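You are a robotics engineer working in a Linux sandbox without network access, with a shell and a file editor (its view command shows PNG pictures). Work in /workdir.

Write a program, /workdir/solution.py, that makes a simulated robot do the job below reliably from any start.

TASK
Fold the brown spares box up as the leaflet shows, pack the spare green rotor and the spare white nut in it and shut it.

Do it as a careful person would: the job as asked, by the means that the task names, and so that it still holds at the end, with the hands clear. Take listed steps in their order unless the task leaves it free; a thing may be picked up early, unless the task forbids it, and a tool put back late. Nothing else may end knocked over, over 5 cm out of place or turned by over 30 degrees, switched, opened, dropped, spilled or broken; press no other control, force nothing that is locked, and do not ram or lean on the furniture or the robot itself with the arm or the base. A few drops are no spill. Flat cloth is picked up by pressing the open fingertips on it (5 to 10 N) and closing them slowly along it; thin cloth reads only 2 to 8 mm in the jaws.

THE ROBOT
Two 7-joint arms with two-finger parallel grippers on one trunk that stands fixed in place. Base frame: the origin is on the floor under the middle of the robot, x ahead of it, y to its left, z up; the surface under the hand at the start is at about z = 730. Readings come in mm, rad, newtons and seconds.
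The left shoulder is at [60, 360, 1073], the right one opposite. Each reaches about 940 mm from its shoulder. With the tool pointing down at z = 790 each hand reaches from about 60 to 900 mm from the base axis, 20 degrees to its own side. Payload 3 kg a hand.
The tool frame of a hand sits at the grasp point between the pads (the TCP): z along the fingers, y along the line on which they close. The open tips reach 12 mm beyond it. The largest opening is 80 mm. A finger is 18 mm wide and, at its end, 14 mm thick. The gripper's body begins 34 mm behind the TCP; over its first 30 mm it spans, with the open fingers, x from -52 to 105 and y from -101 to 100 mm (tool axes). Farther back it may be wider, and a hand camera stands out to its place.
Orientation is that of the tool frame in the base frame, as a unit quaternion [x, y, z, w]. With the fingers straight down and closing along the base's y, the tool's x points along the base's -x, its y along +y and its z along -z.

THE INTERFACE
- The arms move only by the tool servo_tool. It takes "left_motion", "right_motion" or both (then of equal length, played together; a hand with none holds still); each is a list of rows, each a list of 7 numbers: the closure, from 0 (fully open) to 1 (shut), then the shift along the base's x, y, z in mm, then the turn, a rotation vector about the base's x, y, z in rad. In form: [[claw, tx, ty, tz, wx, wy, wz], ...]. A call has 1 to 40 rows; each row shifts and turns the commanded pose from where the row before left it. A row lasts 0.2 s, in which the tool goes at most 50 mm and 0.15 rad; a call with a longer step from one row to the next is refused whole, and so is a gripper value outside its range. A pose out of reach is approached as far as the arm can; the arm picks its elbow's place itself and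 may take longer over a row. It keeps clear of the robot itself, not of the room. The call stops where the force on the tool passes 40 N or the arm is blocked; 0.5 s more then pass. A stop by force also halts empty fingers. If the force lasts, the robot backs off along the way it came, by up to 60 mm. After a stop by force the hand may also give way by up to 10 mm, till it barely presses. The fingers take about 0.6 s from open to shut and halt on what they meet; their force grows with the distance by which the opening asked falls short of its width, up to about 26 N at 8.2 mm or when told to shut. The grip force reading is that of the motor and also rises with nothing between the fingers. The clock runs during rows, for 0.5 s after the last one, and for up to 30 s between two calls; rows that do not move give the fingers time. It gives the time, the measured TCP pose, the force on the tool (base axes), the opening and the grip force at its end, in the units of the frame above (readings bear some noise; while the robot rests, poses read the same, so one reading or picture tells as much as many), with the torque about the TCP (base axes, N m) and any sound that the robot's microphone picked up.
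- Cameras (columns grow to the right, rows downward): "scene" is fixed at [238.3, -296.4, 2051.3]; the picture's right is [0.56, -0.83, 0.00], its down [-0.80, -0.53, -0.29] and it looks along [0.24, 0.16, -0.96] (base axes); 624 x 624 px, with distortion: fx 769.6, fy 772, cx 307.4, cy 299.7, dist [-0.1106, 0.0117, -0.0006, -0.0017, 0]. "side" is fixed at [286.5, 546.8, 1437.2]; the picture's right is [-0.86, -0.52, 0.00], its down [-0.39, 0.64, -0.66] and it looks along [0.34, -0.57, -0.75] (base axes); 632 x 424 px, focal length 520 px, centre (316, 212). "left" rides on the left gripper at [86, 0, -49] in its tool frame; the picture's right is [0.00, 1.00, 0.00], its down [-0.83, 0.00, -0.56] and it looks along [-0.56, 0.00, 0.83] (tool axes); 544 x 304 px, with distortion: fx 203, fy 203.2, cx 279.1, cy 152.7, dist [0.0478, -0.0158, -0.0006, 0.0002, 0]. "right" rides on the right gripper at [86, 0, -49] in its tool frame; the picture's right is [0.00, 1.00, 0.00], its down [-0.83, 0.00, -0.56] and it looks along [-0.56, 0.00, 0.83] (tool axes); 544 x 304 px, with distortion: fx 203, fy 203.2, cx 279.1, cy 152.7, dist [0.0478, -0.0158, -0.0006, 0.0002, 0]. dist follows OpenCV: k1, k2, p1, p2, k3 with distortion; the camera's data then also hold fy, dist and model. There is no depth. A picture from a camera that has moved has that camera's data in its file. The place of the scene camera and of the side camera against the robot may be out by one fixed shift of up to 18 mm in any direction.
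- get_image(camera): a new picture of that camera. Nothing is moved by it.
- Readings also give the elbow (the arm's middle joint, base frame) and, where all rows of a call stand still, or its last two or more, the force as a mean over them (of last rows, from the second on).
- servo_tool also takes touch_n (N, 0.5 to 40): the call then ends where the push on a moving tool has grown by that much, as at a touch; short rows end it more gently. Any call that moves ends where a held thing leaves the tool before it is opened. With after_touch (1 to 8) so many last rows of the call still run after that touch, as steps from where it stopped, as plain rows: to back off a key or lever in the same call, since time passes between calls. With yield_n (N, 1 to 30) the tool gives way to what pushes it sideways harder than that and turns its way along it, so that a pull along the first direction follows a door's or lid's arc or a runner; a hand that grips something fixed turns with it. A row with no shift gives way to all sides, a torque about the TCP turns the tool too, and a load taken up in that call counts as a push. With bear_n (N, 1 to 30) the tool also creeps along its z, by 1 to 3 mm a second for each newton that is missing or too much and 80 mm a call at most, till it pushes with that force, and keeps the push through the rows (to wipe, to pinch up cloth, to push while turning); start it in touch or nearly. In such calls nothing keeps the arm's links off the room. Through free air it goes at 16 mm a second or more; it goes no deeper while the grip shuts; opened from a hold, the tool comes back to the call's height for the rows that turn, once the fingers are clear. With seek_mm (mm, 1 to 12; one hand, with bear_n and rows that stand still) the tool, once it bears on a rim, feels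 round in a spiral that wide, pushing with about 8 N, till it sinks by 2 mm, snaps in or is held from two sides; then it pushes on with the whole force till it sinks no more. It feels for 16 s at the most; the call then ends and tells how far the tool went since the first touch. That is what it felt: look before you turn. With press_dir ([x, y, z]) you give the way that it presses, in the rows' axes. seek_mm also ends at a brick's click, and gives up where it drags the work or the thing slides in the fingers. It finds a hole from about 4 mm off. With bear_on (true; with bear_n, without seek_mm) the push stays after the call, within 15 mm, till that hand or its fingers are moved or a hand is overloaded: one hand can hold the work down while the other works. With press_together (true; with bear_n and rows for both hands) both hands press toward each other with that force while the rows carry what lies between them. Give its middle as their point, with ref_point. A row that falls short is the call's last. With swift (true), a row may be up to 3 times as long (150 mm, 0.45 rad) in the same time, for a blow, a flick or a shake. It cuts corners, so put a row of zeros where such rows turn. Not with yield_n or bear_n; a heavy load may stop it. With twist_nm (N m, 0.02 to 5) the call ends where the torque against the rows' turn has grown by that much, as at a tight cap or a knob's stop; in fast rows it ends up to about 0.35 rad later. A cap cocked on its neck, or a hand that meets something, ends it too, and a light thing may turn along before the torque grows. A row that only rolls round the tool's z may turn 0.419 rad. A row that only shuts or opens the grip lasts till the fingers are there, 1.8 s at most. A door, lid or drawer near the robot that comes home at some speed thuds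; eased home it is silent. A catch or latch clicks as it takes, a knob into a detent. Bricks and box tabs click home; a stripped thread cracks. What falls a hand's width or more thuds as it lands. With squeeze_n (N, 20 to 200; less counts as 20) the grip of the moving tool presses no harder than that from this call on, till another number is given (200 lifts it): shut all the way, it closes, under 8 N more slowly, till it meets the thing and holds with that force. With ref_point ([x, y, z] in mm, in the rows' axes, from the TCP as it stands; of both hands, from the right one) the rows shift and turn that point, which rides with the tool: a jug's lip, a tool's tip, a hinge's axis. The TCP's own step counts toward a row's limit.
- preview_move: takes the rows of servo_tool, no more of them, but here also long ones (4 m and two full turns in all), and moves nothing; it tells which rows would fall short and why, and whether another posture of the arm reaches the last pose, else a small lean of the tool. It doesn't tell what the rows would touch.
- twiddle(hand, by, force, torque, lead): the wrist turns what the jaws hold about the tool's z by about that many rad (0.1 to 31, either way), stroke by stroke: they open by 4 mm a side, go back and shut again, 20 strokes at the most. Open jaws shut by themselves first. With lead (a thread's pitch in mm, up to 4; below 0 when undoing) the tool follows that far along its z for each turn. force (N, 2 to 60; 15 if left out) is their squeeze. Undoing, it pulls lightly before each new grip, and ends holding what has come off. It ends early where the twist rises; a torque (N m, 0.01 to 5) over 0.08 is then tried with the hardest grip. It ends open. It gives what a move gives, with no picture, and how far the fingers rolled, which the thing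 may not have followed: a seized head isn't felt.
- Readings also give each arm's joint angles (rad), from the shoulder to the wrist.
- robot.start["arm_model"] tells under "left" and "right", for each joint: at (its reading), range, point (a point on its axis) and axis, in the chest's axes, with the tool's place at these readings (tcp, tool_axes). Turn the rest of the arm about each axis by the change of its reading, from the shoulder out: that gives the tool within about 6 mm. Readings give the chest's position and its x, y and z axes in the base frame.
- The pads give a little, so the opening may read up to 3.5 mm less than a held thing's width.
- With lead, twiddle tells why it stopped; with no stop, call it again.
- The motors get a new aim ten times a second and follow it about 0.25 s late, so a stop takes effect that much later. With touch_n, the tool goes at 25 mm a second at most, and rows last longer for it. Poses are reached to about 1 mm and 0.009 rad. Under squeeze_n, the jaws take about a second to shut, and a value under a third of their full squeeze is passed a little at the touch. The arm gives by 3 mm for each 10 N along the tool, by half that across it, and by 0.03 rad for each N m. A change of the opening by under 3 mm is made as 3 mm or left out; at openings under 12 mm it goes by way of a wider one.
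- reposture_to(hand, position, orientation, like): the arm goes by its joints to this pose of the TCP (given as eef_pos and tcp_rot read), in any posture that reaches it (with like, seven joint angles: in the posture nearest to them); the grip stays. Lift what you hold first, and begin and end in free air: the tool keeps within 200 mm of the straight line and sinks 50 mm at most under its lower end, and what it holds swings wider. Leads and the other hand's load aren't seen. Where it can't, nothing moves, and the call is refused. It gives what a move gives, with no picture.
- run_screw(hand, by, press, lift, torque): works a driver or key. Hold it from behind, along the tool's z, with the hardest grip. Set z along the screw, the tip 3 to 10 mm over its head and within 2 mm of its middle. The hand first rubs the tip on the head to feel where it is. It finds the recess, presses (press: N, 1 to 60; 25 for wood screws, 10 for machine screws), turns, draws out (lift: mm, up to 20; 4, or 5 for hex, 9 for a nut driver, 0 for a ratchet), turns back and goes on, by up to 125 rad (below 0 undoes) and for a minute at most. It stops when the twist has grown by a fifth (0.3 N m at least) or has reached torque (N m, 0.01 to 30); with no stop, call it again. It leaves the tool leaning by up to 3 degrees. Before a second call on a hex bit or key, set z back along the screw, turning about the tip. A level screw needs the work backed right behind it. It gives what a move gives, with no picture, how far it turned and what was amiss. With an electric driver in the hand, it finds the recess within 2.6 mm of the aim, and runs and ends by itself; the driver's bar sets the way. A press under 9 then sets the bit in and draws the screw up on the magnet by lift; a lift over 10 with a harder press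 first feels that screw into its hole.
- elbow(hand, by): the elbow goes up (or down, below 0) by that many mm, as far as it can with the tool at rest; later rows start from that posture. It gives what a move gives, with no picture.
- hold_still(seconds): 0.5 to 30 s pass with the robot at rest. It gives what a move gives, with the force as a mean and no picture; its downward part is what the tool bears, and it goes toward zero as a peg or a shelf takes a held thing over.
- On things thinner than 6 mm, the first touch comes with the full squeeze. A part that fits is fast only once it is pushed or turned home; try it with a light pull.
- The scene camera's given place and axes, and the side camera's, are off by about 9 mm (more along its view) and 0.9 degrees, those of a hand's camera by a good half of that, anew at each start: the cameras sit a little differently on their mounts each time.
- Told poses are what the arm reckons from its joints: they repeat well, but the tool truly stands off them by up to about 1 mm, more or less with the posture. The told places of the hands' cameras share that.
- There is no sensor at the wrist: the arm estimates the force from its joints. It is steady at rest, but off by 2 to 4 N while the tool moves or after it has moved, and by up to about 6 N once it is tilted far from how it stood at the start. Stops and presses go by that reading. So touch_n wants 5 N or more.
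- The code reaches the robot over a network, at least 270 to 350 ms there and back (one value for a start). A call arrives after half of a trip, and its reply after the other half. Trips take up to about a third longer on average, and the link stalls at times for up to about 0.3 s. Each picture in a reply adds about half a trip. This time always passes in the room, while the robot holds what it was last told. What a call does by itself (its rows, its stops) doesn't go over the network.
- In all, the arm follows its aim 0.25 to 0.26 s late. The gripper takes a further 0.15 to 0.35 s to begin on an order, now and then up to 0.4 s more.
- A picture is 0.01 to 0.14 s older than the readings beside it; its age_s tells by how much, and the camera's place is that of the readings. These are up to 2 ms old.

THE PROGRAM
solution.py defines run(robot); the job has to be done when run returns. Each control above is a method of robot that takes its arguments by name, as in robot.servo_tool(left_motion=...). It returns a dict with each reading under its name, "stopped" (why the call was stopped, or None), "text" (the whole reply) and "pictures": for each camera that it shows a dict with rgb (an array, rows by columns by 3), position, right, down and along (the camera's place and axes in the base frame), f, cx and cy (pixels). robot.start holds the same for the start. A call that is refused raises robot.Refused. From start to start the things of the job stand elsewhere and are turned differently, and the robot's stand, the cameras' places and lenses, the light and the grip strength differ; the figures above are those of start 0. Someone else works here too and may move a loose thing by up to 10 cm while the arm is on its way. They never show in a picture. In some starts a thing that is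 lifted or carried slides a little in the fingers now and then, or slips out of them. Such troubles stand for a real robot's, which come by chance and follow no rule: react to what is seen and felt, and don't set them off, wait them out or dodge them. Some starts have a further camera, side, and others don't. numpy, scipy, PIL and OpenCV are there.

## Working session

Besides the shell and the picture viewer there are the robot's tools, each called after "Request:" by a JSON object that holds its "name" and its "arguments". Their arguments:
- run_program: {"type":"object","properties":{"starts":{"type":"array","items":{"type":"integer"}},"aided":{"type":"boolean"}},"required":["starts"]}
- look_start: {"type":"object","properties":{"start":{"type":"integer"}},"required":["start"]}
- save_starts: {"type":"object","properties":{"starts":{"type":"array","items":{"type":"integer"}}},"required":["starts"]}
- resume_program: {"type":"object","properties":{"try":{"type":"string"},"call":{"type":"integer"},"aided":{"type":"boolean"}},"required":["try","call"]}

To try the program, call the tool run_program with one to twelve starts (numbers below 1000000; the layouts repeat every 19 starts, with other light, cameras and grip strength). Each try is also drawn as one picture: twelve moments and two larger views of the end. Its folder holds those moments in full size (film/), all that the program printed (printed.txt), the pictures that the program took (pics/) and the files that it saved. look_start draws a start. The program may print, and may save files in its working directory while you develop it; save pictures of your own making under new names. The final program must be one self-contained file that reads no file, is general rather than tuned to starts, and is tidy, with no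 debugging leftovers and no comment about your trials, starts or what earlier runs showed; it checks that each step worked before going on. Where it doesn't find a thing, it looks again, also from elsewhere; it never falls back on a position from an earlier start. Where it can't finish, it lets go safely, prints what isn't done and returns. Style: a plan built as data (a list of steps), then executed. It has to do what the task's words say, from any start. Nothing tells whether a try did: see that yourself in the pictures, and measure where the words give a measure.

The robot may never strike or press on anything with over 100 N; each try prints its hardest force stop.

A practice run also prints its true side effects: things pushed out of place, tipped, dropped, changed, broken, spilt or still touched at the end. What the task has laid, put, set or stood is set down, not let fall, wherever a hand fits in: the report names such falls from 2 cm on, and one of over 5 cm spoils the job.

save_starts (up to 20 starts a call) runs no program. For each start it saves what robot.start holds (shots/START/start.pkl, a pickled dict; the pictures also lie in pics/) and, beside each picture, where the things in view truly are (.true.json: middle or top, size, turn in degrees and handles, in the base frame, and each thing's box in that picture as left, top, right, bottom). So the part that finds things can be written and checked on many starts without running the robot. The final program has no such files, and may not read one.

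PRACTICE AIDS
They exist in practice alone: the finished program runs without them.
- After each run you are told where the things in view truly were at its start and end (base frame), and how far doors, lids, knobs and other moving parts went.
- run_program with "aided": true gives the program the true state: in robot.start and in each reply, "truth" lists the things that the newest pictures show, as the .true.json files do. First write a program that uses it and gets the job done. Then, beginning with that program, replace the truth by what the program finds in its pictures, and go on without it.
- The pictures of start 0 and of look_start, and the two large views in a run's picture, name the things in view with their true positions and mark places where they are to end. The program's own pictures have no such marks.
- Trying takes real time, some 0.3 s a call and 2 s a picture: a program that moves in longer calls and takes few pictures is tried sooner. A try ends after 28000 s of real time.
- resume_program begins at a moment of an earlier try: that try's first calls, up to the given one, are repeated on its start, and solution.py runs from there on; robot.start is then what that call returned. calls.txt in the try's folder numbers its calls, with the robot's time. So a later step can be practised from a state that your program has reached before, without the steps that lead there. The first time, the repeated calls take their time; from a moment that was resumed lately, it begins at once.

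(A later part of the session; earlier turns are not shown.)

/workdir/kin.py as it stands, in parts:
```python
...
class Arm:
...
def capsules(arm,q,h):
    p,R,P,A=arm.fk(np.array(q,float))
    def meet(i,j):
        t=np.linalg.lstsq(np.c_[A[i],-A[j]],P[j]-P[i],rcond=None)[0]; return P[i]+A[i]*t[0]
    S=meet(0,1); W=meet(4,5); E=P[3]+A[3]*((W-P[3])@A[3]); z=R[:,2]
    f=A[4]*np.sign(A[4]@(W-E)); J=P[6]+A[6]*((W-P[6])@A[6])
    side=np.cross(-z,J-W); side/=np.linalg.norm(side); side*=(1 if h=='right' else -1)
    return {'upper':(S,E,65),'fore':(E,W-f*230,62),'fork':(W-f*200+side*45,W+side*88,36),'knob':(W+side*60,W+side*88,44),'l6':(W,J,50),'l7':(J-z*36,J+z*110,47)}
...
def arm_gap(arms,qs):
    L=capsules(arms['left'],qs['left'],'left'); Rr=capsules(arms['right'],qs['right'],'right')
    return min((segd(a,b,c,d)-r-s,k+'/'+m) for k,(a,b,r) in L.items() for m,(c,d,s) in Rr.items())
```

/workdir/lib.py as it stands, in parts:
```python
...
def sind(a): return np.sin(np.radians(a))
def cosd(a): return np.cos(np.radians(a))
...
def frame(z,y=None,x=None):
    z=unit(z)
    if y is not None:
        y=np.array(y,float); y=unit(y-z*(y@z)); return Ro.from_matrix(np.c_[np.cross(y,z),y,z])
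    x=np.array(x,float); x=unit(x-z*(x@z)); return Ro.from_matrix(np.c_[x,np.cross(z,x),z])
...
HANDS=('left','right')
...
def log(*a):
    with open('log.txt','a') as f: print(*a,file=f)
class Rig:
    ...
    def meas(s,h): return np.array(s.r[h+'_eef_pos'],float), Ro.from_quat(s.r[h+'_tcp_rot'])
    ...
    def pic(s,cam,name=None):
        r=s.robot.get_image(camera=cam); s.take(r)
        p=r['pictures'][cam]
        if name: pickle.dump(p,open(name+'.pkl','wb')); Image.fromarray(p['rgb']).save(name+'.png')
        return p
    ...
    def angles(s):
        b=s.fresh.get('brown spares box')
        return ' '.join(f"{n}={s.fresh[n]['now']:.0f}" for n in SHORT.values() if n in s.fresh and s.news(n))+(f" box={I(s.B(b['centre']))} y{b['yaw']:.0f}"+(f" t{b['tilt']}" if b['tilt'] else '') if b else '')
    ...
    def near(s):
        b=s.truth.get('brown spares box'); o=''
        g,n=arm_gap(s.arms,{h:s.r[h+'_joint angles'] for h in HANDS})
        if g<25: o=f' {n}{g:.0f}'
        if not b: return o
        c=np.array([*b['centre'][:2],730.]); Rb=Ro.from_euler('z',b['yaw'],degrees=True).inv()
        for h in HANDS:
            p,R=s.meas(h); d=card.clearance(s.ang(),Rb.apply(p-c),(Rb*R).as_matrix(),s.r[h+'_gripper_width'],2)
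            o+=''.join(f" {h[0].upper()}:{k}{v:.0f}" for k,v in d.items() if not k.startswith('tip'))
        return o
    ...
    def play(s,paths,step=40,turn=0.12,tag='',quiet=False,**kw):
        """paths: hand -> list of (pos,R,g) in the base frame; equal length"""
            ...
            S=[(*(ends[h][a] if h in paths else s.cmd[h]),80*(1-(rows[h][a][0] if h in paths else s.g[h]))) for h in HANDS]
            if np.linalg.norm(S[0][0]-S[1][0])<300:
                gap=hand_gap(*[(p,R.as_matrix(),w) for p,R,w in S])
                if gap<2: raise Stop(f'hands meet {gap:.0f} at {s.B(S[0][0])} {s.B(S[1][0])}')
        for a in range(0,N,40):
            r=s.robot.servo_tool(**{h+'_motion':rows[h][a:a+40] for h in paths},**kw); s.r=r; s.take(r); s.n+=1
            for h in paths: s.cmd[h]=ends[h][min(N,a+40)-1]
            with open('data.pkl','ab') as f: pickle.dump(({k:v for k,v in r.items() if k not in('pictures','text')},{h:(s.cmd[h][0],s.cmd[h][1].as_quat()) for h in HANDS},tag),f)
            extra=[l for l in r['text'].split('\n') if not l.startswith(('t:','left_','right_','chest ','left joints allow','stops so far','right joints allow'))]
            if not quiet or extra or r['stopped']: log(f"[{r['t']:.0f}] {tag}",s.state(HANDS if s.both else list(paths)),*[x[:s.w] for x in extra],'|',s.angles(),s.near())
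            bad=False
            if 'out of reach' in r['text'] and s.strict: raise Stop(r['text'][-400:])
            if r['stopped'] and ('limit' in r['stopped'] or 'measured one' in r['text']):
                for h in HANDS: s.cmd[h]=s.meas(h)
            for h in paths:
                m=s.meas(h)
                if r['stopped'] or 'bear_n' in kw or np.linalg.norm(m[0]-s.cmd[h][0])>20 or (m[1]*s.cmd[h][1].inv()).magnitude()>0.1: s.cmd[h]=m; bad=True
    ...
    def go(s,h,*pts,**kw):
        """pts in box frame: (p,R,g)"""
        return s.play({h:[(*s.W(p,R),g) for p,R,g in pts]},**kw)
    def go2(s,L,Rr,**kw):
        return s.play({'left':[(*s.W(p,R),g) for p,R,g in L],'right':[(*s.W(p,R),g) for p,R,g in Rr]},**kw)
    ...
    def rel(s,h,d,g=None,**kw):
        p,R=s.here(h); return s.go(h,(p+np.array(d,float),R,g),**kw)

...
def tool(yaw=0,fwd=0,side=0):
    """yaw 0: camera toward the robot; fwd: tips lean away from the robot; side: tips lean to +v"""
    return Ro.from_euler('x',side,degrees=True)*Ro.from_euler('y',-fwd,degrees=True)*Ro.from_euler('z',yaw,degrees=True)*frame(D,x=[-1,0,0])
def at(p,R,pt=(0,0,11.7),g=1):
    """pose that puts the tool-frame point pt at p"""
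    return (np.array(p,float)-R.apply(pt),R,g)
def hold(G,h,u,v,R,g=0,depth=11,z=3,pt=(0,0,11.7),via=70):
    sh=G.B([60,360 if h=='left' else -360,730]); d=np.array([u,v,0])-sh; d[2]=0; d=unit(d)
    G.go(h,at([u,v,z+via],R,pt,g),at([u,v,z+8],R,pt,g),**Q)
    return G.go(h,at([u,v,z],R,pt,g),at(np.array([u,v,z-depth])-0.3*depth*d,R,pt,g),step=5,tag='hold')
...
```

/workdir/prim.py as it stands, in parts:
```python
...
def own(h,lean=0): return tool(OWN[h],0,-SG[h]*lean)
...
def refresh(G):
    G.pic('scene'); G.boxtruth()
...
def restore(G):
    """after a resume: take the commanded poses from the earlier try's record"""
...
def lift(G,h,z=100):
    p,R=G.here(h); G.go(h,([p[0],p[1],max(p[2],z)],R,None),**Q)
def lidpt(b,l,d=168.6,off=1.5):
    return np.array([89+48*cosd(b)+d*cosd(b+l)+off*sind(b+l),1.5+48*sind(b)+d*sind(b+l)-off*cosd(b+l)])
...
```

View /workdir/runs/062_start0/film.png

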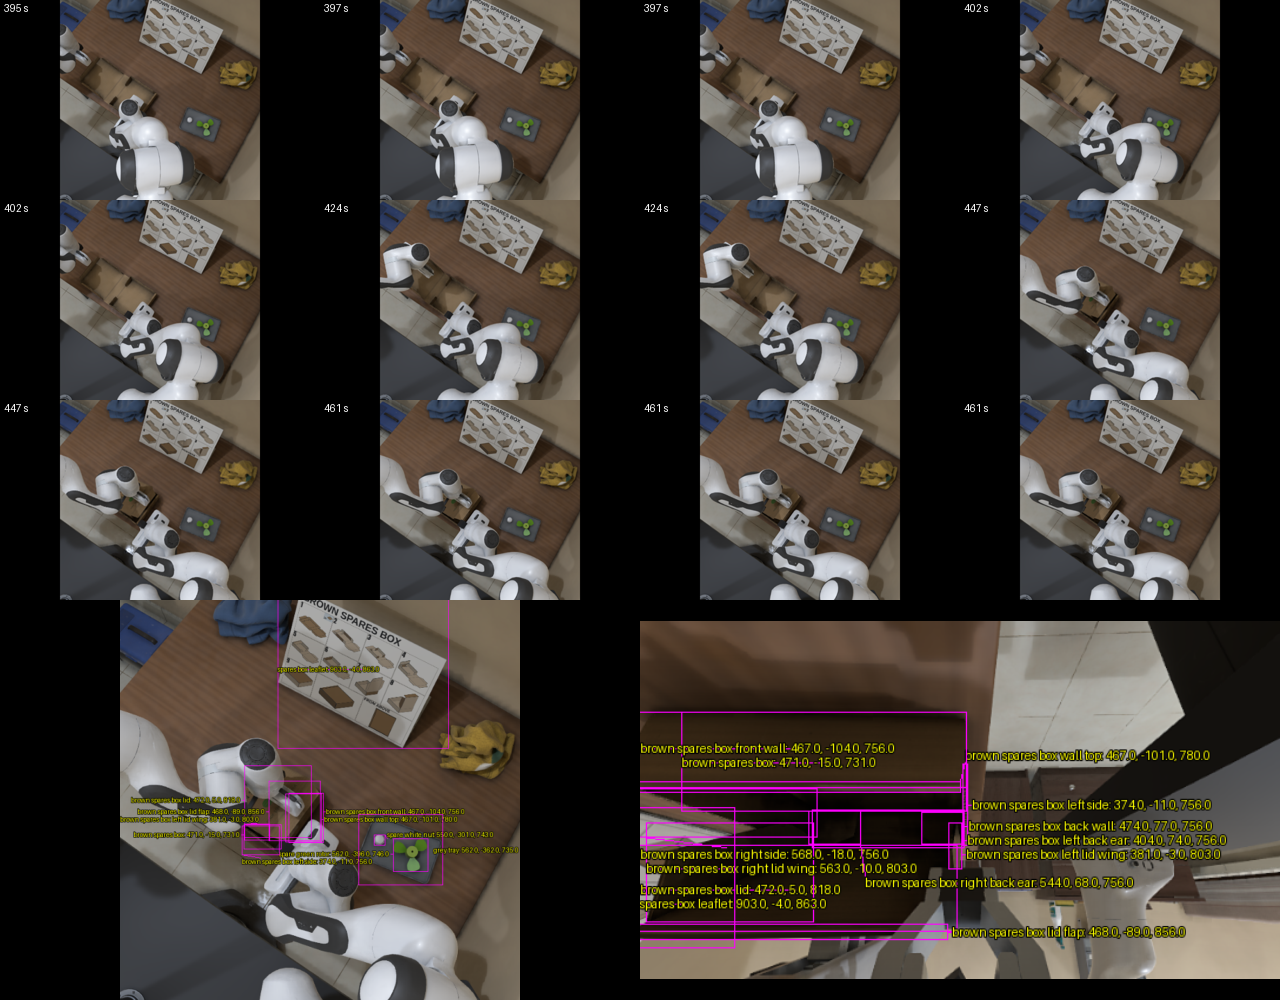

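```bash
cd /workdir; cat >> prim.py <<'E'
def onlid(b,l,d,lean=40,off=1.5):
    R=own('left',lean); n=np.array([0,sind(b+l),-cosd(b+l)])
    return at([0,*lidpt(b,l,d,off+9*abs(R.apply([1,0,0])@n))],R)
def lead(G,rest=0):
    h='left'
    def A(b,l,lam,g=1,up=0):
        v,z=lidpt(b,l,168.6,0); return at([0,v,z],tool(0,0,lam),(0,0,26+up),g)
    G.go(h,A(0,rest,0,.6,50),A(0,rest,0,.6),**Q)
    G.go(h,*[A(0,rest,0)]*4,squeeze_n=20,tag='grip')
    way=[(0,rest,0),(10,18,15),(30,20,30),(50,20,40),(66,20,45)]
    G.go(h,*[A(*w) for w0,w1 in zip(way,way[1:]) for w in np.linspace(w0,w1,5)[1:]],step=14,tag='lead')
    G.go(h,*[A(*w) for w in np.linspace(way[-1],(26,15,30),8)[1:]],step=18,tag='back')
    G.go(h,*[A(26,15,30,.3)]*4,A(26,15,30,.3,60),step=15,tag='off')
E
cat > solution.py <<'E'
import sys; sys.path.insert(0,'/workdir')
from prim import *
def run(robot):
    G=Rig(robot); restore(G); refresh(G)
    lift(G,'right',80); RR=own('right',33)
    hold(G,'right',0,-86,RR,g=1,depth=9,z=51,pt=(9,0,11.7),via=25); refresh(G)
    h='left'; lead(G,11)
    G.go(h,at([0,330,200],tool(0)),at([0,340,200],own('left',20)),onlid(22,14,195,off=30),onlid(22,14,150,off=22),tag='behind')
    way=[(22,14,150),(35,20,145),(50,25,138),(65,30,130),(80,33,125),(90,36,125),(90,48,125),(90,58,125)]
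    for w0,w1 in zip(way,way[1:]):
        G.go(h,*[onlid(*w) for w in np.linspace(w0,w1,4)[1:]],step=12,tag=str(w1))
    def T(v,z): return at([0,v,z],RR,(-9,0,11.7))
    G.go('right',T(-72,66),T(-108,66),step=8,tag='holder off')
    G.go(h,*[onlid(90,l,125) for l in (63,68,72)],step=8,tag='72')
    G.go('right',T(-72,66),step=8,tag='tuck')
    G.go2([onlid(90,l,125) for l in (76,80)],[T(-73,66),T(-77,66)],step=5,tag='80')
    G.go('right',T(-108,70),T(-125,110),step=10,tag='away')
    for l in (84,87,90,92): G.go(h,onlid(90,l,125),step=5,tag=str(l))
    G.rel(h,[0,0,10],step=5,tag='up'); G.rel(h,[0,0,15],step=5,tag='up'); G.rel(h,[0,0,30],step=10,tag='up')
    G.pic('scene'); log(G.angles())
E
```

```text
(no output)
```

Request:
{"name": "resume_program", "arguments": {"try": "059_start0", "call": 196, "aided": true}}

```text
start 0: the program ran to its end; ended at 461 s after 31 calls; force stops 1, the hardest at 43 N; side effects: spares box lid is still touched; picture: runs/063_start0/film.png
truly, at the start (base frame, mm): brown spares box middle [541.0, -29.0, 731.0], turned -7.0 degrees; spare green rotor middle [562.0, -396.0, 746.0], turned -139.0 degrees; brown spares box inside top [541.0, -27.0, 733.0], turned -7.0 degrees; spare white nut middle [550.0, -301.0, 743.0], turned -169.0 degrees; brown spares box right side middle [661.0, -43.0, 731.0], turned to 0.0 degrees (shut 90.0, open 0.0); brown spares box right back ear middle [674.0, 69.0, 731.0], turned to 0.0 degrees (shut 90.0, open 0.0); brown spares box back wall middle [554.0, 83.0, 731.0], turned to -0.0 degrees (shut 90.0, open 0.0); brown spares box right front ear middle [647.0, -157.0, 731.0], turned to -0.0 degrees (shut 90.0, open 0.0); brown spares box front wall middle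 [528.0, -142.0, 731.0], turned to -0.0 degrees (shut 90.0, open 0.0); brown spares box wall top middle [525.0, -169.0, 731.0], turned to -0.0 degrees (shut 90.0, open 0.0); brown spares box left side middle [421.0, -15.0, 731.0], turned to 0.0 degrees (shut 90.0, open 0.0); brown spares box right lid wing middle [677.0, 181.0, 731.0], turned to 0.0 degrees (shut 90.0, open 0.0); spares box leaflet middle [903.0, -4.0, 863.0], turned -87.0 degrees; brown spares box lid middle [567.0, 191.0, 731.0], turned to 0.0 degrees (shut 90.0, open 0.0); brown spares box inner wall middle [521.0, -196.0, 731.0], turned to 0.0 degrees (shut 90.0, open 0.0); brown spares box left back ear middle [435.0, 97.0, 731.0], turned to 0.0 degrees (shut 90.0, open 0.0)
truly, at the end (base frame, mm): brown spares box middle [472.0, -14.0, 731.0], turned -2.0 degrees; spare green rotor middle [562.0, -396.0, 746.0], turned -139.0 degrees; spare white nut middle [550.0, -301.0, 743.0], turned -169.0 degrees; brown spares box lid flap middle [471.0, -41.0, 841.0], turned to 76.9 degrees (shut 90.0, open 0.0); brown spares box wall top middle [470.0, -100.0, 780.0], turned to 83.2 degrees (shut 90.0, open 0.0); brown spares box lid middle [474.0, 43.0, 808.0], turned to 108.1 degrees (shut 90.0, open 0.0); brown spares box front wall middle [470.0, -103.0, 756.0], turned to 89.4 degrees (shut 90.0, open 0.0); brown spares box inner wall middle [470.0, -96.0, 757.0], turned to 95.9 degrees (shut 90.0, open 0.0); brown spares box right lid wing middle [562.0, 28.0, 794.0], turned to 99.0 degrees (shut 90.0, open 0.0); brown spares box left lid wing middle [385.0, 33.0, 795.0], turned to 102.2 degrees (shut 90.0, open 0.0); brown spares box right side middle [569.0, -17.0, 756.0], turned to 88.7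 degrees (shut 90.0, open 0.0); brown spares box left side middle [375.0, -11.0, 756.0], turned to 88.7 degrees (shut 90.0, open 0.0); brown spares box right back ear middle [566.0, 43.0, 756.0], turned to 169.3 degrees (shut 90.0, open 0.0); brown spares box left back ear middle [383.0, 48.0, 756.0], turned to 166.6 degrees (shut 90.0, open 0.0); brown spares box back wall middle [475.0, 94.0, 746.0], turned to 38.1 degrees (shut 90.0, open 0.0); grey tray middle [562.0, -362.0, 735.0], turned -169.0 degrees
truly, parts that move: brown spares box right side turns from 90 (shut) to 0 (open) degrees: 0 at the start, 0 to 89.4 on the way, 88.7 at the end; brown spares box right back ear turns from 90 (shut) to 0 (open) degrees: 0 at the start, 0 to 172 on the way, 169.3 at the end; brown spares box back wall turns from 90 (shut) to 0 (open) degrees: -0 at the start, -1.1 to 52.8 on the way, 38.1 at the end; brown spares box right front ear turns from 90 (shut) to 0 (open) degrees: -0 at the start, -0 to -0 on the way, -0 at the end; brown spares box front wall turns from 90 (shut) to 0 (open) degrees: -0 at the start, -0 to 90.6 on the way, 89.4 at the end; brown spares box wall top turns from 90 (shut) to 0 (open) degrees: -0 at the start, -0 to 91.9 on the way, 83.2 at the end; brown spares box left side turns from 90 (shut) to 0 (open) degrees: 0 at the start, 0 to 89.4 on the way, 88.7 at the end; brown spares box right lid wing turns from 90 (shut) to 0 (open) degrees: 0 at the start, 0 to 130.1 on the way, 99 at the end
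```

```bash
cd /workdir; my/L
```

```text
/workdir/runs/063_start0
[402] hold  R 0,-85,66 e 2,2,9 F 1,0,18 | LS=89 RS=89 LF=90 LB=91 RB=90 FW=89 WT=90 LID=11 LW=97 RW=91 FL=77 box=-2,-1,2 y-2 
[407] grip  L 0,302,59 e 0,0,-1 F -1,-3,0 w2.9 f26 | BW=-1 FL=80 box=0,0,2 y-2  L:fing-FL-1
[414] lead  L 0,102,231 e 0,0,-1 F -1,2,-2 w2.9 f26 | LF=91 FW=91 BW=33 LID=54 FL=43 box=0,0,8 y-1 t4 
[418] back  L 0,247,156 e 0,0,0 F -1,-1,-1 w2.9 f26 | LF=90 FW=89 WT=92 BW=14 LID=25 FL=78 box=0,0,4 y-2 t2 
[421] off  L 0,217,207 e 0,0,0 F -1,-2,-2 w55.7 f0 | BW=8 LID=20 FL=77 box=1,0,2 y-2 
[427] behind  L 0,281,91 e 0,1,-1 F -3,-1,-1 | BW=9 LID=23 box=0,0,2 y-2  L:fing-LID1 L:fing-FL1
[430] (35, 20, 145)  L 0,228,150 e 0,0,-1 F -2,-1,0 | BW=20 LID=36 box=0,0,3 y-2 t1  L:fing-LID0 L:fing-FL0
[432] (50, 25, 138)  L 0,173,177 e 0,0,-1 F -3,0,-1 | BW=29 LID=49 box=0,0,4 y-2 t1 
[434] (65, 30, 130)  L 0,114,183 e 0,1,-1 F -1,0,1 | BW=32 LID=68 box=0,0,3 y-2 t1 
[436] (80, 33, 125)  L 1,63,176 e 1,2,1 F -2,0,4 | LB=124 RB=134 BW=41 LID=79 RW=94 box=0,0,1 y-2 
[438] (90, 36, 125)  L 0,27,161 e 0,1,-1 F 0,-1,2 | LB=156 RB=161 BW=50 LID=83 LW=104 RW=100 box=0,0,2 y-2 
[439] (90, 48, 125)  L 0,6,143 e 0,1,-1 F -3,0,2 | LB=164 RB=168 BW=52 LID=91 box=0,0,3 y-2 t1 
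[441] (90, 58, 125)  L 0,-7,126 e 0,1,-1 F -1,1,2 | LB=167 RB=170 BW=53 LID=98 box=0,0,3 y-2 t1 
[443] holder off  R 1,-121,72 e 1,1,1 F 0,1,-4 | BW=49 LID=100 box=0,-6,1 y-2 
[445] 72  L 0,-20,102 e 0,1,0 F -2,0,4 | LB=171 RB=172 LID=112 RW=102 box=0,-8,1 y-2 
[447] tuck  R 1,-86,72 e 1,0,1 F -1,1,-4 | BW=48 box=0,-9,1 y-2 
[448] 80  L 0,-25,87 e 0,1,1 F -3,-1,8 R 1,-91,72 e 1,0,1 F 0,1,-3 | LID=118 LW=113 RW=112 box=0,-9,1 y-2  L:cam-LID2
[451] away  R 0,-138,116 e 0,0,1 F 1,0,-3 | LW=114 RW=114 box=0,-9,1 y-2  L:cam-LID1
[452] 84  L 0,-27,82 e 0,0,4 F -5,-1,13 | BW=50 LID=119 LW=123 RW=123 box=0,-9,1 y-2  L:cam-LID-2
[454] 87  L 0,-28,80 e 0,0,8 F -6,0,24 | LW=128 RW=128 box=0,-9,1 y-2  L:cam-LID-4
[455] 90  L 0,-29,79 e 0,0,13 F -10,1,34 | WT=87 BW=51 LW=130 RW=130 box=0,-9,1 y-2  L:cam-LID-5
[456] 92  L 0,-28,80 e 0,0,19 F -2,1,9 stopped in row 1 (left hand): the force on the tool passed its limit at 43 N (the readings are from after the  | WT=83 LW=122 RW=122 box=1,-8,1 y-2  L:cam-LID-4
[457] up  L 1,-29,88 e 0,-1,-2 F -2,-1,1 | BW=49 LID=117 LW=108 RW=108 box=0,-12,1 y-2  L:cam-LID1
[459] up  L 1,-29,102 e 1,-1,-3 F -1,1,0 | BW=42 LW=102 RW=100 box=1,-20,1 y-2 
[460] up  L 1,-29,132 e 0,-1,-3 F 0,-1,2 | LB=167 RB=169 BW=38 LID=108 RW=99 box=0,-30,1 y-2 
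IW=96 box=0,-30,1 y-2
```

```bash
cd /workdir; my/C 424 062_start0; python3 - <<'E'
s=open('solution.py').read()
s=s.replace("h='left'; lead(G,11)","h='left'")
open('solution.py','w').write(s)
E
grep -n "42[0-9]\." runs/062_start0/calls.txt
```

```text
210 424.4 s servo_tool
208:208 420.5 s servo_tool
209:209 422.7 s servo_tool
210:210 424.4 s servo_tool
211:211 427.6 s servo_tool
```

Request:
{"name": "resume_program", "arguments": {"try": "062_start0", "call": 210, "aided": true}}

```text
start 0: the program ran to its end; ended at 470 s after 26 calls; force stops 1, the hardest at 47 N; side effects: spares box lid is still touched; picture: runs/064_start0/film.png
truly, at the start (base frame, mm): brown spares box middle [541.0, -29.0, 731.0], turned -7.0 degrees; spare green rotor middle [562.0, -396.0, 746.0], turned -139.0 degrees; brown spares box inside top [541.0, -27.0, 733.0], turned -7.0 degrees; spare white nut middle [550.0, -301.0, 743.0], turned -169.0 degrees; brown spares box right side middle [661.0, -43.0, 731.0], turned to 0.0 degrees (shut 90.0, open 0.0); brown spares box right back ear middle [674.0, 69.0, 731.0], turned to 0.0 degrees (shut 90.0, open 0.0); brown spares box back wall middle [554.0, 83.0, 731.0], turned to -0.0 degrees (shut 90.0, open 0.0); brown spares box right front ear middle [647.0, -157.0, 731.0], turned to -0.0 degrees (shut 90.0, open 0.0); brown spares box front wall middle [528.0, -142.0, 731.0], turned to -0.0 degrees (shut 90.0, open 0.0); brown spares box wall top middle [525.0, -169.0, 731.0], turned to -0.0 degrees (shut 90.0, open 0.0); brown spares box left side middle [421.0, -15.0, 731.0], turned to 0.0 degrees (shut 90.0, open 0.0); brown spares box right lid wing middle [677.0, 181.0, 731.0], turned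 to 0.0 degrees (shut 90.0, open 0.0); spares box leaflet middle [903.0, -4.0, 863.0], turned -87.0 degrees; brown spares box lid middle [567.0, 191.0, 731.0], turned to 0.0 degrees (shut 90.0, open 0.0); brown spares box inner wall middle [521.0, -196.0, 731.0], turned to 0.0 degrees (shut 90.0, open 0.0); brown spares box left back ear middle [435.0, 97.0, 731.0], turned to 0.0 degrees (shut 90.0, open 0.0)
truly, at the end (base frame, mm): brown spares box middle [472.0, 1.0, 731.0], turned -2.0 degrees; spare green rotor middle [562.0, -396.0, 746.0], turned -139.0 degrees; spare white nut middle [550.0, -301.0, 743.0], turned -169.0 degrees; brown spares box lid flap middle [469.0, -77.0, 844.0], turned to 38.8 degrees (shut 90.0, open 0.0); brown spares box lid middle [472.0, 18.0, 814.0], turned to 70.8 degrees (shut 90.0, open 0.0); brown spares box wall top middle [469.0, -85.0, 780.0], turned to 90.2 degrees (shut 90.0, open 0.0); brown spares box front wall middle [469.0, -88.0, 756.0], turned to 89.4 degrees (shut 90.0, open 0.0); brown spares box left lid wing middle [382.0, 11.0, 799.0], turned to 97.0 degrees (shut 90.0, open 0.0); brown spares box right lid wing middle [564.0, 5.0, 799.0], turned to 90.5 degrees (shut 90.0, open 0.0); brown spares box right side middle [569.0, -2.0, 756.0], turned to 89.2 degrees (shut 90.0, open 0.0); brown spares box left side middle [375.0, 4.0, 756.0], turned to 89.2 degrees (shut 90.0, open 0.0); brown spares box back wall middle [475.0, 93.0, 756.0], turned to 84.5 degrees (shut 90.0, open 0.0); brown spares box right back ear middle [544.0, 85.0, 756.0], turned to 89.3 degrees (shut 90.0, open 0.0); brown spares box left back ear middle [405.0, 89.0, 756.0], turned to 89.2 degrees (shut 90.0, open 0.0); grey tray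 middle [562.0, -362.0, 735.0], turned -169.0 degrees; spares box leaflet middle [903.0, -4.0, 863.0], turned -87.0 degrees
truly, parts that move: brown spares box right side turns from 90 (shut) to 0 (open) degrees: 0 at the start, 0 to 89.2 on the way, 89.2 at the end; brown spares box right back ear turns from 90 (shut) to 0 (open) degrees: 0 at the start, 0 to 90.6 on the way, 89.3 at the end; brown spares box back wall turns from 90 (shut) to 0 (open) degrees: -0 at the start, -0.1 to 90.5 on the way, 84.5 at the end; brown spares box right front ear turns from 90 (shut) to 0 (open) degrees: -0 at the start, -0 to -0 on the way, -0 at the end; brown spares box front wall turns from 90 (shut) to 0 (open) degrees: -0 at the start, -0 to 89.4 on the way, 89.4 at the end; brown spares box wall top turns from 90 (shut) to 0 (open) degrees: -0 at the start, -0 to 90.2 on the way, 90.2 at the end; brown spares box left side turns from 90 (shut) to 0 (open) degrees: 0 at the start, 0 to 89.2 on the way, 89.2 at the end; brown spares box right lid wing turns from 90 (shut) to 0 (open) degrees: 0 at the start, 0 to 90.8 on the way, 90.5 at the end
```

```bash
cd /workdir; my/L
```

```text
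/workdir/runs/064_start0
[429] hold  R 0,-86,66 e 2,1,9 F 2,1,19 | LS=89 RS=89 LF=90 LB=91 RB=90 FW=89 WT=90 BW=21 LID=14 LW=97 RW=91 FL=72 box=-2,-2,2 y-2 
[435] behind  L -1,280,90 e -1,0,-1 F -1,-2,2 |  box=0,0,2 y-2 
[438] (35, 20, 145)  L -1,227,150 e -1,-1,-1 F -1,-1,0 | BW=34 LID=21 box=0,0,2 y-2  L:fing-LID0 L:fing-FL1
[440] (50, 25, 138)  L -1,172,177 e -1,0,-1 F 0,1,-1 | BW=48 LID=28 box=0,0,2 y-2 
[442] (65, 30, 130)  L -1,113,183 e -1,-1,-1 F -2,-1,1 | BW=61 LID=35 box=0,0,2 y-2 
[444] (80, 33, 125)  L -1,61,174 e -1,0,-1 F -3,1,2 | BW=76 LID=38 box=0,0,2 y-2 
[446] (90, 36, 125)  L -1,26,161 e -1,0,-1 F -3,1,0 | BW=88 box=0,0,2 y-2 
[447] (90, 48, 125)  L -1,5,143 e -1,0,-1 F -2,-1,3 | BW=90 LID=48 box=0,0,1 y-2  R:cube-FL-2
[449] (90, 58, 125)  L 1,1,133 e 1,9,6 F -9,20,17 | BW=83 LID=61 FL=49 box=1,-2,1 y-2  R:cube-FL-7
[451] holder off  R 0,-122,72 e 0,0,1 F 1,2,-3 | LB=89 RB=89 BW=87 FL=39 box=1,-4,1 y-3 
[453] 72  L -1,-21,101 e -1,0,-1 F -2,-1,1 | BW=90 LID=71 box=0,-5,1 y-3 
[455] tuck  R 2,-91,66 e 2,-5,-5 F 3,-13,-18 | BW=88 LID=69 FL=78 box=1,-4,1 y-2  R:fing-FL-3
[456] 80  L 2,-15,108 e 2,11,22 F 0,0,5 R 3,-96,65 e 3,-5,-6 F -1,-3,-7 stopped in row 3 (left hand): the force on the tool passed its limit at 47 N (the readings are from after the  | LID=71 FL=59 box=1,-4,1 y-2  R:fing
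[459] away  R 0,-132,108 e 0,7,-7 F -1,1,-2 the right forearm leant on something, up to 22 N stopped in row 8 (right hand): the arm was blocked (forearm on something outside); the commanded pose is now t | FL=55 box=0,-4
[461] 84  L 0,-27,78 e 0,0,0 F 0,-1,2 the right forearm leant on something, up to 12 N | BW=90 LID=83 box=0,-5,1 y-2  L:cam-BW-4 L:cam-LID-8
[463] 87  L 0,-28,74 e 0,0,2 F 0,-2,4 the right forearm leant on something, up to 8 N | LID=85 FL=45 box=0,-6,1 y-2  L:cam-BW-6 L:cam-LID-10
[464] 90  L 1,-28,71 e 1,0,5 F -3,1,14 the right forearm leant on something, up to 8 N | LID=87 FL=29 box=0,-6,1 y-2  L:cam-BW-6 L:cam-LID-10
[465] 92  L 0,-28,70 e 0,0,8 F -4,-1,20 the right forearm leant on something, up to 6 N | FL=21 box=0,-6,1 y-2  L:cam-BW-7 L:cam-LID-11
[466] up  L 0,-28,73 e 0,1,1 F -1,0,6 the right forearm leant on something, up to 12 N | FL=38 box=0,-6,1 y-2  L:cam-BW-6 L:cam-LID-10
[468] up  L 0,-29,87 e 0,0,1 F -2,0,0 the right forearm leant on something, up to 13 N | BW=89 LID=80 box=0,-7,1 y-2  L:cam-LID-2
[469] up  L 0,-29,116 e 0,0,0 F -2,-1,1 the right forearm leant on something, up to 11 N | BW=84 LID=71 box=0,-12,1 y-2 
 box=0,-12,1 y-2
```

```bash
cd /workdir; python3 - <<'E'
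import pickle,numpy as np
from kin import *
np.set_printoptions(precision=0,suppress=True,linewidth=200)
st=pickle.load(open('shots/0/start.pkl','rb'))
A={h:Arm(st,h) for h in('left','right')}
print(A['right'].lim.round(2).tolist())
for run,tags in(('062',('hold','holder away')),('064',('hold','holder off','tuck','away','84','up')),('063',('hold','holder off','away'))):
    f=open(f'runs/{run}_start0/data.pkl','rb')
    while True:
        try: r,c,tag=pickle.load(f)
        except EOFError: break
        if tag in tags:
            q=r['right_joint angles']; C=capsules(A['right'],q,'right')
            print(run,tag,np.round(q,2).tolist(),'E',C['fore'][0],'fork',C['fork'][0],C['fork'][1],'W',C['l6'][0],'d',np.linalg.norm(C['l6'][0]-C['upper'][0]).round(), arm_gap(A,{h:r[h+'_joint angles'] for h in A}))
E
```

```text
[[-2.86, 2.86], [-1.73, 1.73], [-2.86, 2.86], [0.1, 3.04], [-2.86, 2.86], [-0.58, 3.12], [-3.65, 2.08]]
062 hold [-0.27, 0.68, 0.72, 2.68, -0.49, -0.33, -0.77] E [ 312. -373. 1280.] fork [ 319. -250. 1125.] [ 247. -152.  961.] W [ 309. -204.  926.] d 329.0 (np.float64(338.0006017599336), 'knob/l7')
062 holder away [-0.96, 0.61, 1.12, 2.88, -0.61, -0.11, -0.88] E [ 241. -490. 1312.] fork [ 283. -359. 1172.] [ 243. -229. 1019.] W [ 297. -287.  981.] d 265.0 (np.float64(149.1621807570749), 'l7/l7')
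064 hold [-0.53, 0.78, 0.83, 2.48, -0.62, -0.03, -0.81] E [ 317. -441. 1257.] fork [ 369. -308. 1123.] [ 341. -176.  970.] W [ 400. -231.  936.] d 389.0 (np.float64(260.69114211319175), 'l7/l7')
064 holder off [-0.71, 0.78, 0.9, 2.54, -0.65, 0.03, -0.87] E [ 299. -479. 1261.] fork [ 361. -347. 1131.] [ 342. -208.  982.] W [ 397. -266.  946.] d 372.0 (np.float64(139.6598741011288), 'l7/l7')
064 tuck [-0.58, 0.79, 0.86, 2.48, -0.62, 0.0, -0.82] E [ 314. -451. 1256.] fork [ 370. -318. 1125.] [ 345. -182.  974.] W [ 402. -238.  939.] d 387.0 (np.float64(100.27977950125563), 'l7/l7')
064 away [-0.89, 0.75, 1.07, 2.58, -0.64, 0.12, -0.88] E [ 271. -504. 1277.] fork [ 345. -367. 1159.] [ 340. -218. 1018.] W [ 395. -277.  981.] d 357.0 (np.float64(137.34607060247848), 'l7/l7')
064 84 [-0.89, 0.75, 1.07, 2.58, -0.64, 0.12, -0.88] E [ 271. -504. 1277.] fork [ 345. -367. 1159.] [ 340. -218. 1018.] W [ 395. -277.  981.] d 357.0 (np.float64(129.8621563619478), 'l7/l7')
064 up [-0.89, 0.75, 1.07, 2.58, -0.64, 0.12, -0.88] E [ 271. -504. 1277.] fork [ 345. -367. 1158.] [ 341. -219. 1018.] W [ 395. -277.  981.] d 357.0 (np.float64(128.10815253136388), 'l7/l7')
064 up [-0.88, 0.75, 1.07, 2.58, -0.64, 0.12, -0.88] E [ 271. -504. 1277.] fork [ 345. -367. 1158.] [ 340. -218. 1018.] W [ 395. -277.  981.] d 357.0 (np.float64(126.87668915524912), 'l7/l7')
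064 up [-0.88, 0.75, 1.07, 2.58, -0.64, 0.12, -0.88] E [ 271. -504. 1277.] fork [ 345. -367. 1158.] [ 340. -218. 1018.] W [ 395. -277.  981.] d 357.0 (np.float64(124.52595705043333), 'l7/l7')
063 hold [-0.52, 0.78, 0.85, 2.48, -0.48, -0.02, -0.94] E [ 317. -436. 1260.] fork [ 372. -297. 1130.] [ 346. -161.  979.] W [ 397. -222.  941.] d 388.0 (np.float64(368.59261332374683), 'knob/l7')
063 holder off [-0.68, 0.76, 0.91, 2.54, -0.5, 0.02, -0.98] E [ 299. -470. 1266.] fork [ 363. -334. 1138.] [ 346. -193.  990.] W [ 393. -256.  950.] d 370.0 (np.float64(139.5637484471593), 'l7/l7')
063 away [-0.91, 0.72, 1.12, 2.6, -0.49, 0.13, -0.98] E [ 263. -500. 1288.] fork [ 343. -360. 1173.] [ 345. -210. 1033.] W [ 392. -273.  994.] d 352.0 (np.float64(137.79154249163312), 'l7/l7')
```

View /workdir/runs/064_start0/film.png

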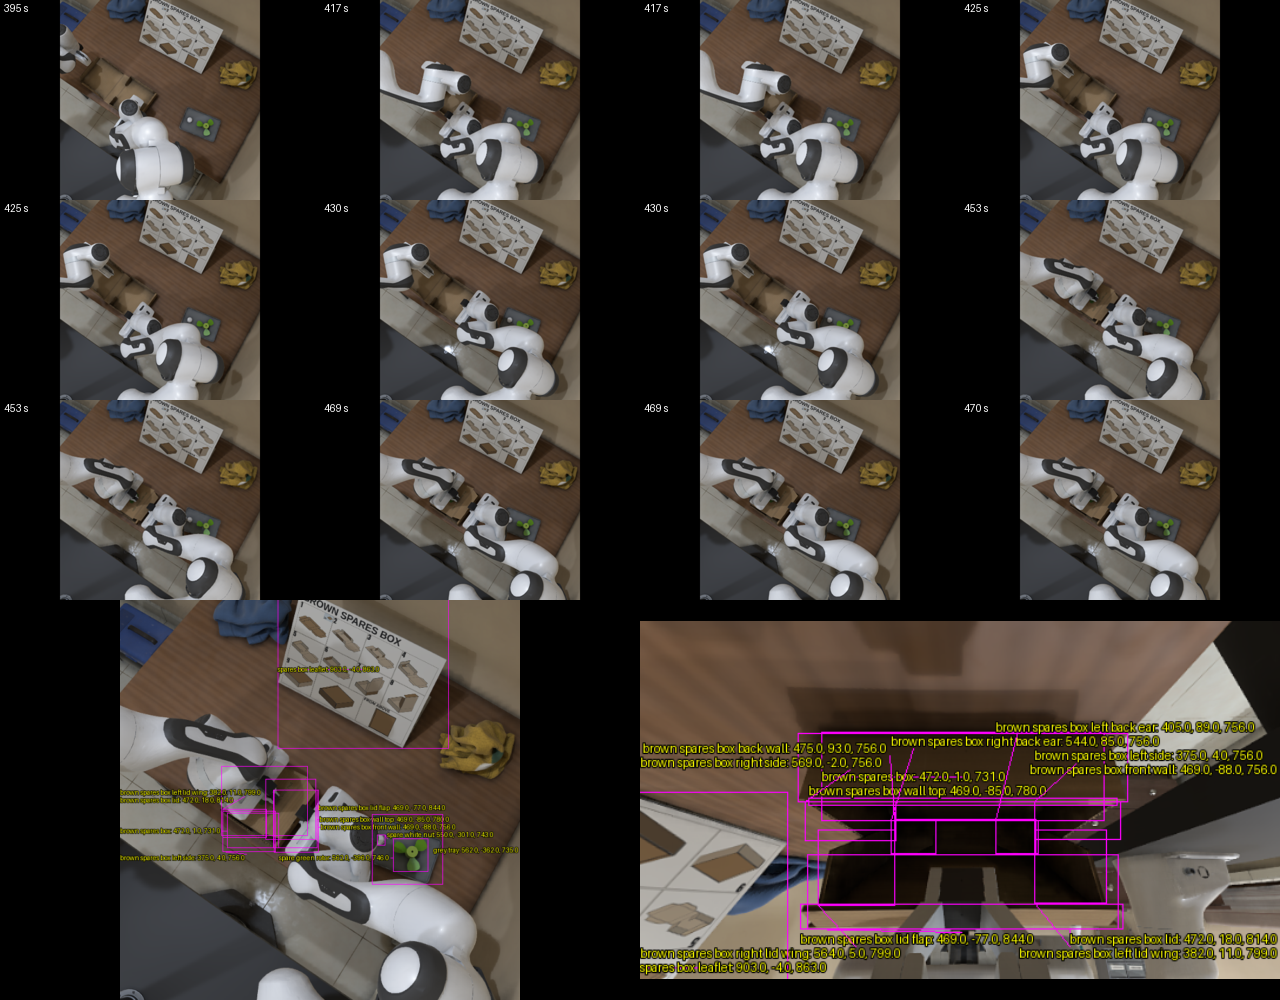

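```bash
cd /workdir; cp solution.py my/close_v1.py; tail -2 runs/064_start0/calls.txt; cat > solution.py <<'E'
import sys; sys.path.insert(0,'/workdir')
from prim import *
def run(robot):
    G=Rig(robot); restore(G); refresh(G)
    log(robot.start['text'])
    G.pic('side','s1'); G.pic('scene','s2'); G.pic('right','s3')
    G.rel('left',[0,100,150])
    p=G.meas('left')[0]
    G.play({'left':[(np.array([520,150,1050.]),frame([-0.3,-1,-0.35],x=[0,0,1]),0)]})
    G.pic('left','s4')
E
```

```text
235 469.0 s servo_tool
236 469.4 s get_image
```

Request:
{"name": "resume_program", "arguments": {"try": "064_start0", "call": 235, "aided": true}}

```text
start 0: the program ran to its end; ended at 481 s after 7 calls; force stops 1, the hardest at 47 N; side effects: none; picture: runs/065_start0/film.png
truly, at the start (base frame, mm): brown spares box middle [541.0, -29.0, 731.0], turned -7.0 degrees; spare green rotor middle [562.0, -396.0, 746.0], turned -139.0 degrees; brown spares box inside top [541.0, -27.0, 733.0], turned -7.0 degrees; spare white nut middle [550.0, -301.0, 743.0], turned -169.0 degrees; brown spares box right side middle [661.0, -43.0, 731.0], turned to 0.0 degrees (shut 90.0, open 0.0); brown spares box right back ear middle [674.0, 69.0, 731.0], turned to 0.0 degrees (shut 90.0, open 0.0); brown spares box back wall middle [554.0, 83.0, 731.0], turned to -0.0 degrees (shut 90.0, open 0.0); brown spares box right front ear middle [647.0, -157.0, 731.0], turned to -0.0 degrees (shut 90.0, open 0.0); brown spares box front wall middle [528.0, -142.0, 731.0], turned to -0.0 degrees (shut 90.0, open 0.0); brown spares box wall top middle [525.0, -169.0, 731.0], turned to -0.0 degrees (shut 90.0, open 0.0); brown spares box left side middle [421.0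, -15.0, 731.0], turned to 0.0 degrees (shut 90.0, open 0.0); brown spares box right lid wing middle [677.0, 181.0, 731.0], turned to 0.0 degrees (shut 90.0, open 0.0); spares box leaflet middle [903.0, -4.0, 863.0], turned -87.0 degrees; brown spares box lid middle [567.0, 191.0, 731.0], turned to 0.0 degrees (shut 90.0, open 0.0); brown spares box inner wall middle [521.0, -196.0, 731.0], turned to 0.0 degrees (shut 90.0, open 0.0); brown spares box left back ear middle [435.0, 97.0, 731.0], turned to 0.0 degrees (shut 90.0, open 0.0)
truly, at the end (base frame, mm): brown spares box middle [472.0, 1.0, 731.0], turned -2.0 degrees; spare green rotor middle [562.0, -396.0, 746.0], turned -139.0 degrees; brown spares box inside top [472.0, 2.0, 733.0], turned -2.0 degrees; spare white nut middle [550.0, -301.0, 743.0], turned -169.0 degrees; brown spares box wall top middle [469.0, -85.0, 780.0], turned to 90.2 degrees (shut 90.0, open 0.0); brown spares box front wall middle [469.0, -89.0, 756.0], turned to 89.4 degrees (shut 90.0, open 0.0); brown spares box inner wall middle [469.0, -82.0, 756.0], turned to 89.0 degrees (shut 90.0, open 0.0); brown spares box lid flap middle [474.0, 69.0, 946.0], turned to 38.9 degrees (shut 90.0, open 0.0); brown spares box left side middle [375.0, 3.0, 756.0], turned to 89.2 degrees (shut 90.0, open 0.0); brown spares box right side middle [568.0, -2.0, 756.0], turned to 89.2 degrees (shut 90.0, open 0.0); brown spares box lid middle [475.0, 102.0, 851.0], turned to 50.8 degrees (shut 90.0, open 0.0); brown spares box right lid wing middle [566.0, 81.0, 850.0], turned to 90.5 degrees (shut 90.0, open 0.0); brown spares box left lid wing middle [384.0, 86.0, 850.0], turned to 97.0 degrees (shut 90.0, open 0.0); brown spares box right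 back ear middle [544.0, 85.0, 756.0], turned to 89.2 degrees (shut 90.0, open 0.0); brown spares box left back ear middle [404.0, 89.0, 756.0], turned to 88.2 degrees (shut 90.0, open 0.0); brown spares box back wall middle [475.0, 105.0, 750.0], turned to 51.2 degrees (shut 90.0, open 0.0)
truly, parts that move: brown spares box right side turns from 90 (shut) to 0 (open) degrees: 0 at the start, 0 to 89.2 on the way, 89.2 at the end; brown spares box right back ear turns from 90 (shut) to 0 (open) degrees: 0 at the start, 0 to 90.5 on the way, 89.2 at the end; brown spares box back wall turns from 90 (shut) to 0 (open) degrees: -0 at the start, -0 to 90.5 on the way, 51.2 at the end; brown spares box right front ear turns from 90 (shut) to 0 (open) degrees: -0 at the start, -0 to -0 on the way, -0 at the end; brown spares box front wall turns from 90 (shut) to 0 (open) degrees: -0 at the start, -0 to 89.4 on the way, 89.4 at the end; brown spares box wall top turns from 90 (shut) to 0 (open) degrees: -0 at the start, -0 to 90.2 on the way, 90.2 at the end; brown spares box left side turns from 90 (shut) to 0 (open) degrees: 0 at the start, 0 to 89.2 on the way, 89.2 at the end; brown spares box right lid wing turns from 90 (shut) to 0 (open) degrees: 0 at the start, 0 to 90.8 on the way, 90.5 at the end
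```

```bash
cd /workdir; C=400 my/L; ls runs/065_start0; python3 - <<'E'
from PIL import Image
import glob
fs=sorted(glob.glob('/workdir/runs/065_start0/s[0-9].png'))
W=Image.new('RGB',(1270,930))
for f,p in zip(fs,[(0,0),(640,0),(0,430),(640,626)]): W.paste(Image.open(f),p)
W.save('/workdir/my/v.png')
E
```

```text
/workdir/runs/065_start0
t: 469.0
left_eef_pos: [471.3, -16.0, 846.5]
left_tcp_rot: [0.674, 0.655, -0.246, 0.238]
left_force: [-2.2, -0.8, 1.1]
left_ft_torque: [0.16, -0.03, 0.2]
left_gripper_width: 0.0
left_finger_force: 0.0
left_joint angles: [0.382, 0.387, 0.318, 2.267, 1.44, 0.436, -2.274]
left_elbow: [229.3, 263.9, 1336.0]
right_eef_pos: [467.7, -119.2, 838.1]
right_tcp_rot: [-0.668, 0.688, 0.197, 0.204]
right_force: [-0.6, 1.3, -2.3]
right_ft_torque: [-0.02, 0.2, -0.04]
right_gripper_width: 0.0
right_finger_force: 20.1
right_joint angles: [-0.885, 0.752, 1.07, 2.585, -0.635, 0.117, -0.881]
right_elbow: [270.8, -504.1, 1276.9]
left joints allow a turn about the tool's z of: [1.396, -4.363]
the right forearm leant on something, up to 11 N
chest position: [-0.2, 0.3, 1073.0]
chest axes: [[1.0, 0.0, 0.0001], [0.0, 1.0, -0.0003], [-0.0001, 0.0003, 1.0]]
stops so far: 2, the hardest at 47 N
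[474]   L 0,83,266 e 0,0,0 F -3,0,0 the right forearm leant on something, up to 22 N | LS=89 RS=89 LB=88 RB=89 FW=89 WT=90 IW=89 BW=51 LID=51 LW=97 RW=90 FL=39 box=0,0,1 y-2 
[480]   L 42,149,319 e -1,-1,-1 F -3,-1,1 the right forearm leant on something, up to 10 N |  box=0,0,1 y-2 
calls.txt
data.pkl
film
film.png
log.txt
pics
printed.txt
s1.pkl
s1.png
s2.pkl
s2.png
s3.pkl
s3.png
s4.pkl
s4.png
solution.py
```

View /workdir/my/v.png

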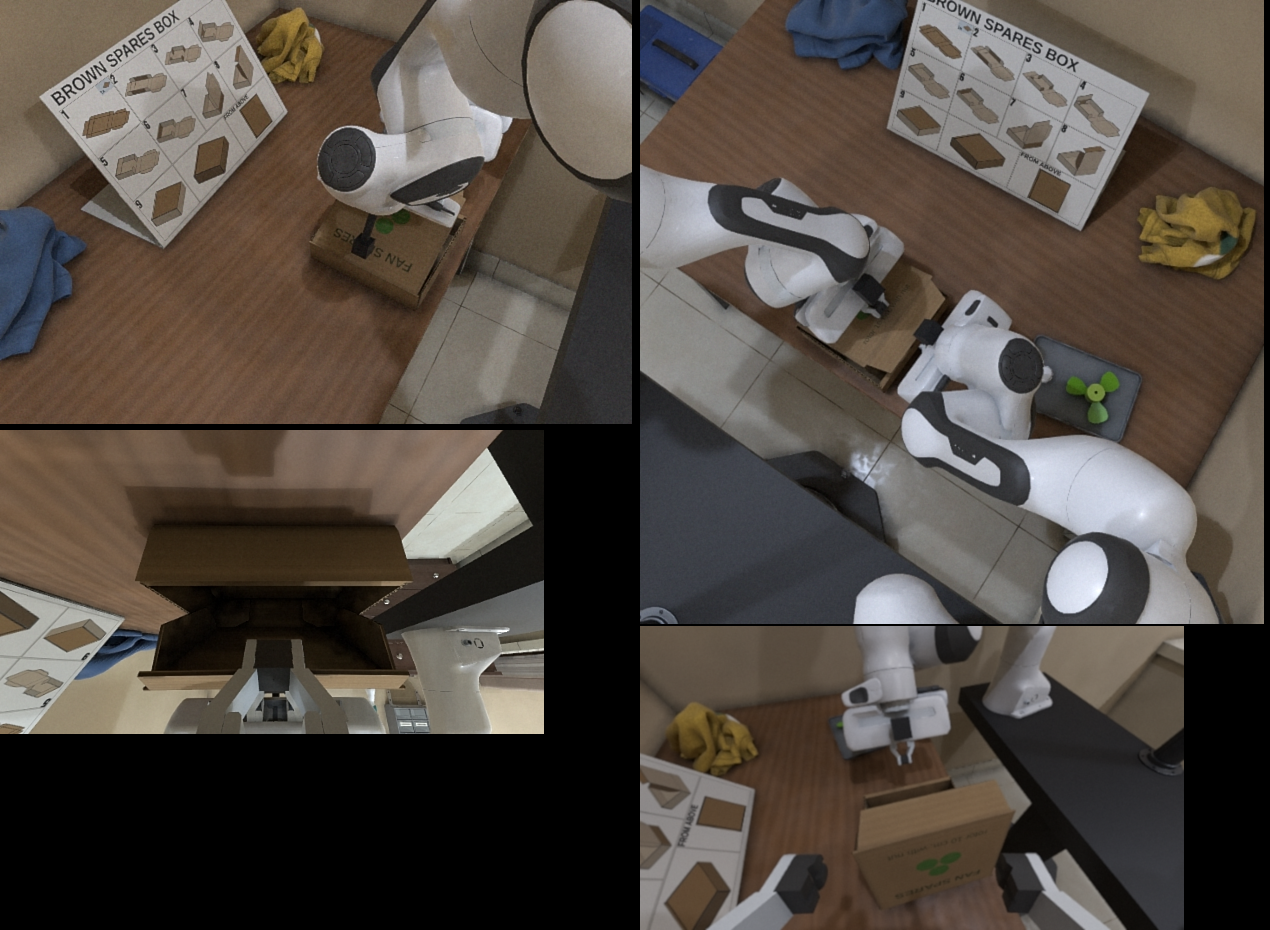

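```bash
cd /workdir; python3 - <<'E'
s=open('prim.py').read()
s=s.replace("def onlid(b,l,d,lean=40,off=1.5):\n    R=own('left',lean)","def onlid(b,l,d,off=1.5,u=30):\n    lean=np.interp(b+l,[115,150],[40,18]); R=own('left',lean)").replace("return at([0,*lidpt(b,l,d,off+9","return at([u,*lidpt(b,l,d,off+9")
open('prim.py','w').write(s)
s=open('lib.py').read()
s=s.replace("        if g<25: o=f' {n}{g:.0f}'\n","        if g<25: o=f' {n}{g:.0f}'\n        for h in HANDS:\n            if abs(s.r[h+'_elbow'][1])>420: o+=f\" elbow{s.r[h+'_elbow'][1]:.0f}\"\n")
s=s.replace("'stops so far',","'stops so far','hardest press',")
open('lib.py','w').write(s)
E
cat > solution.py <<'E'
import sys; sys.path.insert(0,'/workdir')
from prim import *
def run(robot):
    G=Rig(robot); restore(G); refresh(G)
    lift(G,'right',80); RR=own('right',25)
    hold(G,'right',-25,-86,RR,g=1,depth=9,z=51,pt=(9,0,11.7),via=25); refresh(G)
    h='left'
    G.go(h,at([0,330,200],tool(0)),at([0,340,200],own('left',20)),onlid(22,14,195,off=30),onlid(22,14,150,off=22),tag='behind')
    way=[(22,14,150),(35,20,145),(50,25,138),(65,30,130),(80,33,125),(88,35,125)]
    G.go(h,*[onlid(*w) for w0,w1 in zip(way,way[1:]) for w in np.linspace(w0,w1,4)[1:]],step=14,tag='up')
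    def T(v,z): return at([-25,v,z],RR,(-9,0,11.7))
    G.go('right',T(-70,66),T(-125,66),step=10,tag='holder off')
    for l in (45,55,65,72): G.go(h,onlid(90,l-4,115),onlid(90,l,115),step=10,tag=str(l))
    G.go('right',T(-72,64),step=8,tag='tuck')
    G.go2([onlid(90,l,115) for l in (76,80)],[T(-73,64),T(-77,64)],step=5,tag='80')
    G.go('right',T(-108,70),T(-115,90),step=10,tag='away')
    for l in (84,87,90,92): G.go(h,onlid(90,l,115),step=5,tag=str(l))
    G.rel(h,[0,0,10],step=5,tag='up'); G.rel(h,[0,0,15],step=5,tag='up'); G.rel(h,[0,0,30],step=10,tag='up')
    G.pic('scene'); log(G.angles())
E
```

```text
(no output)
```

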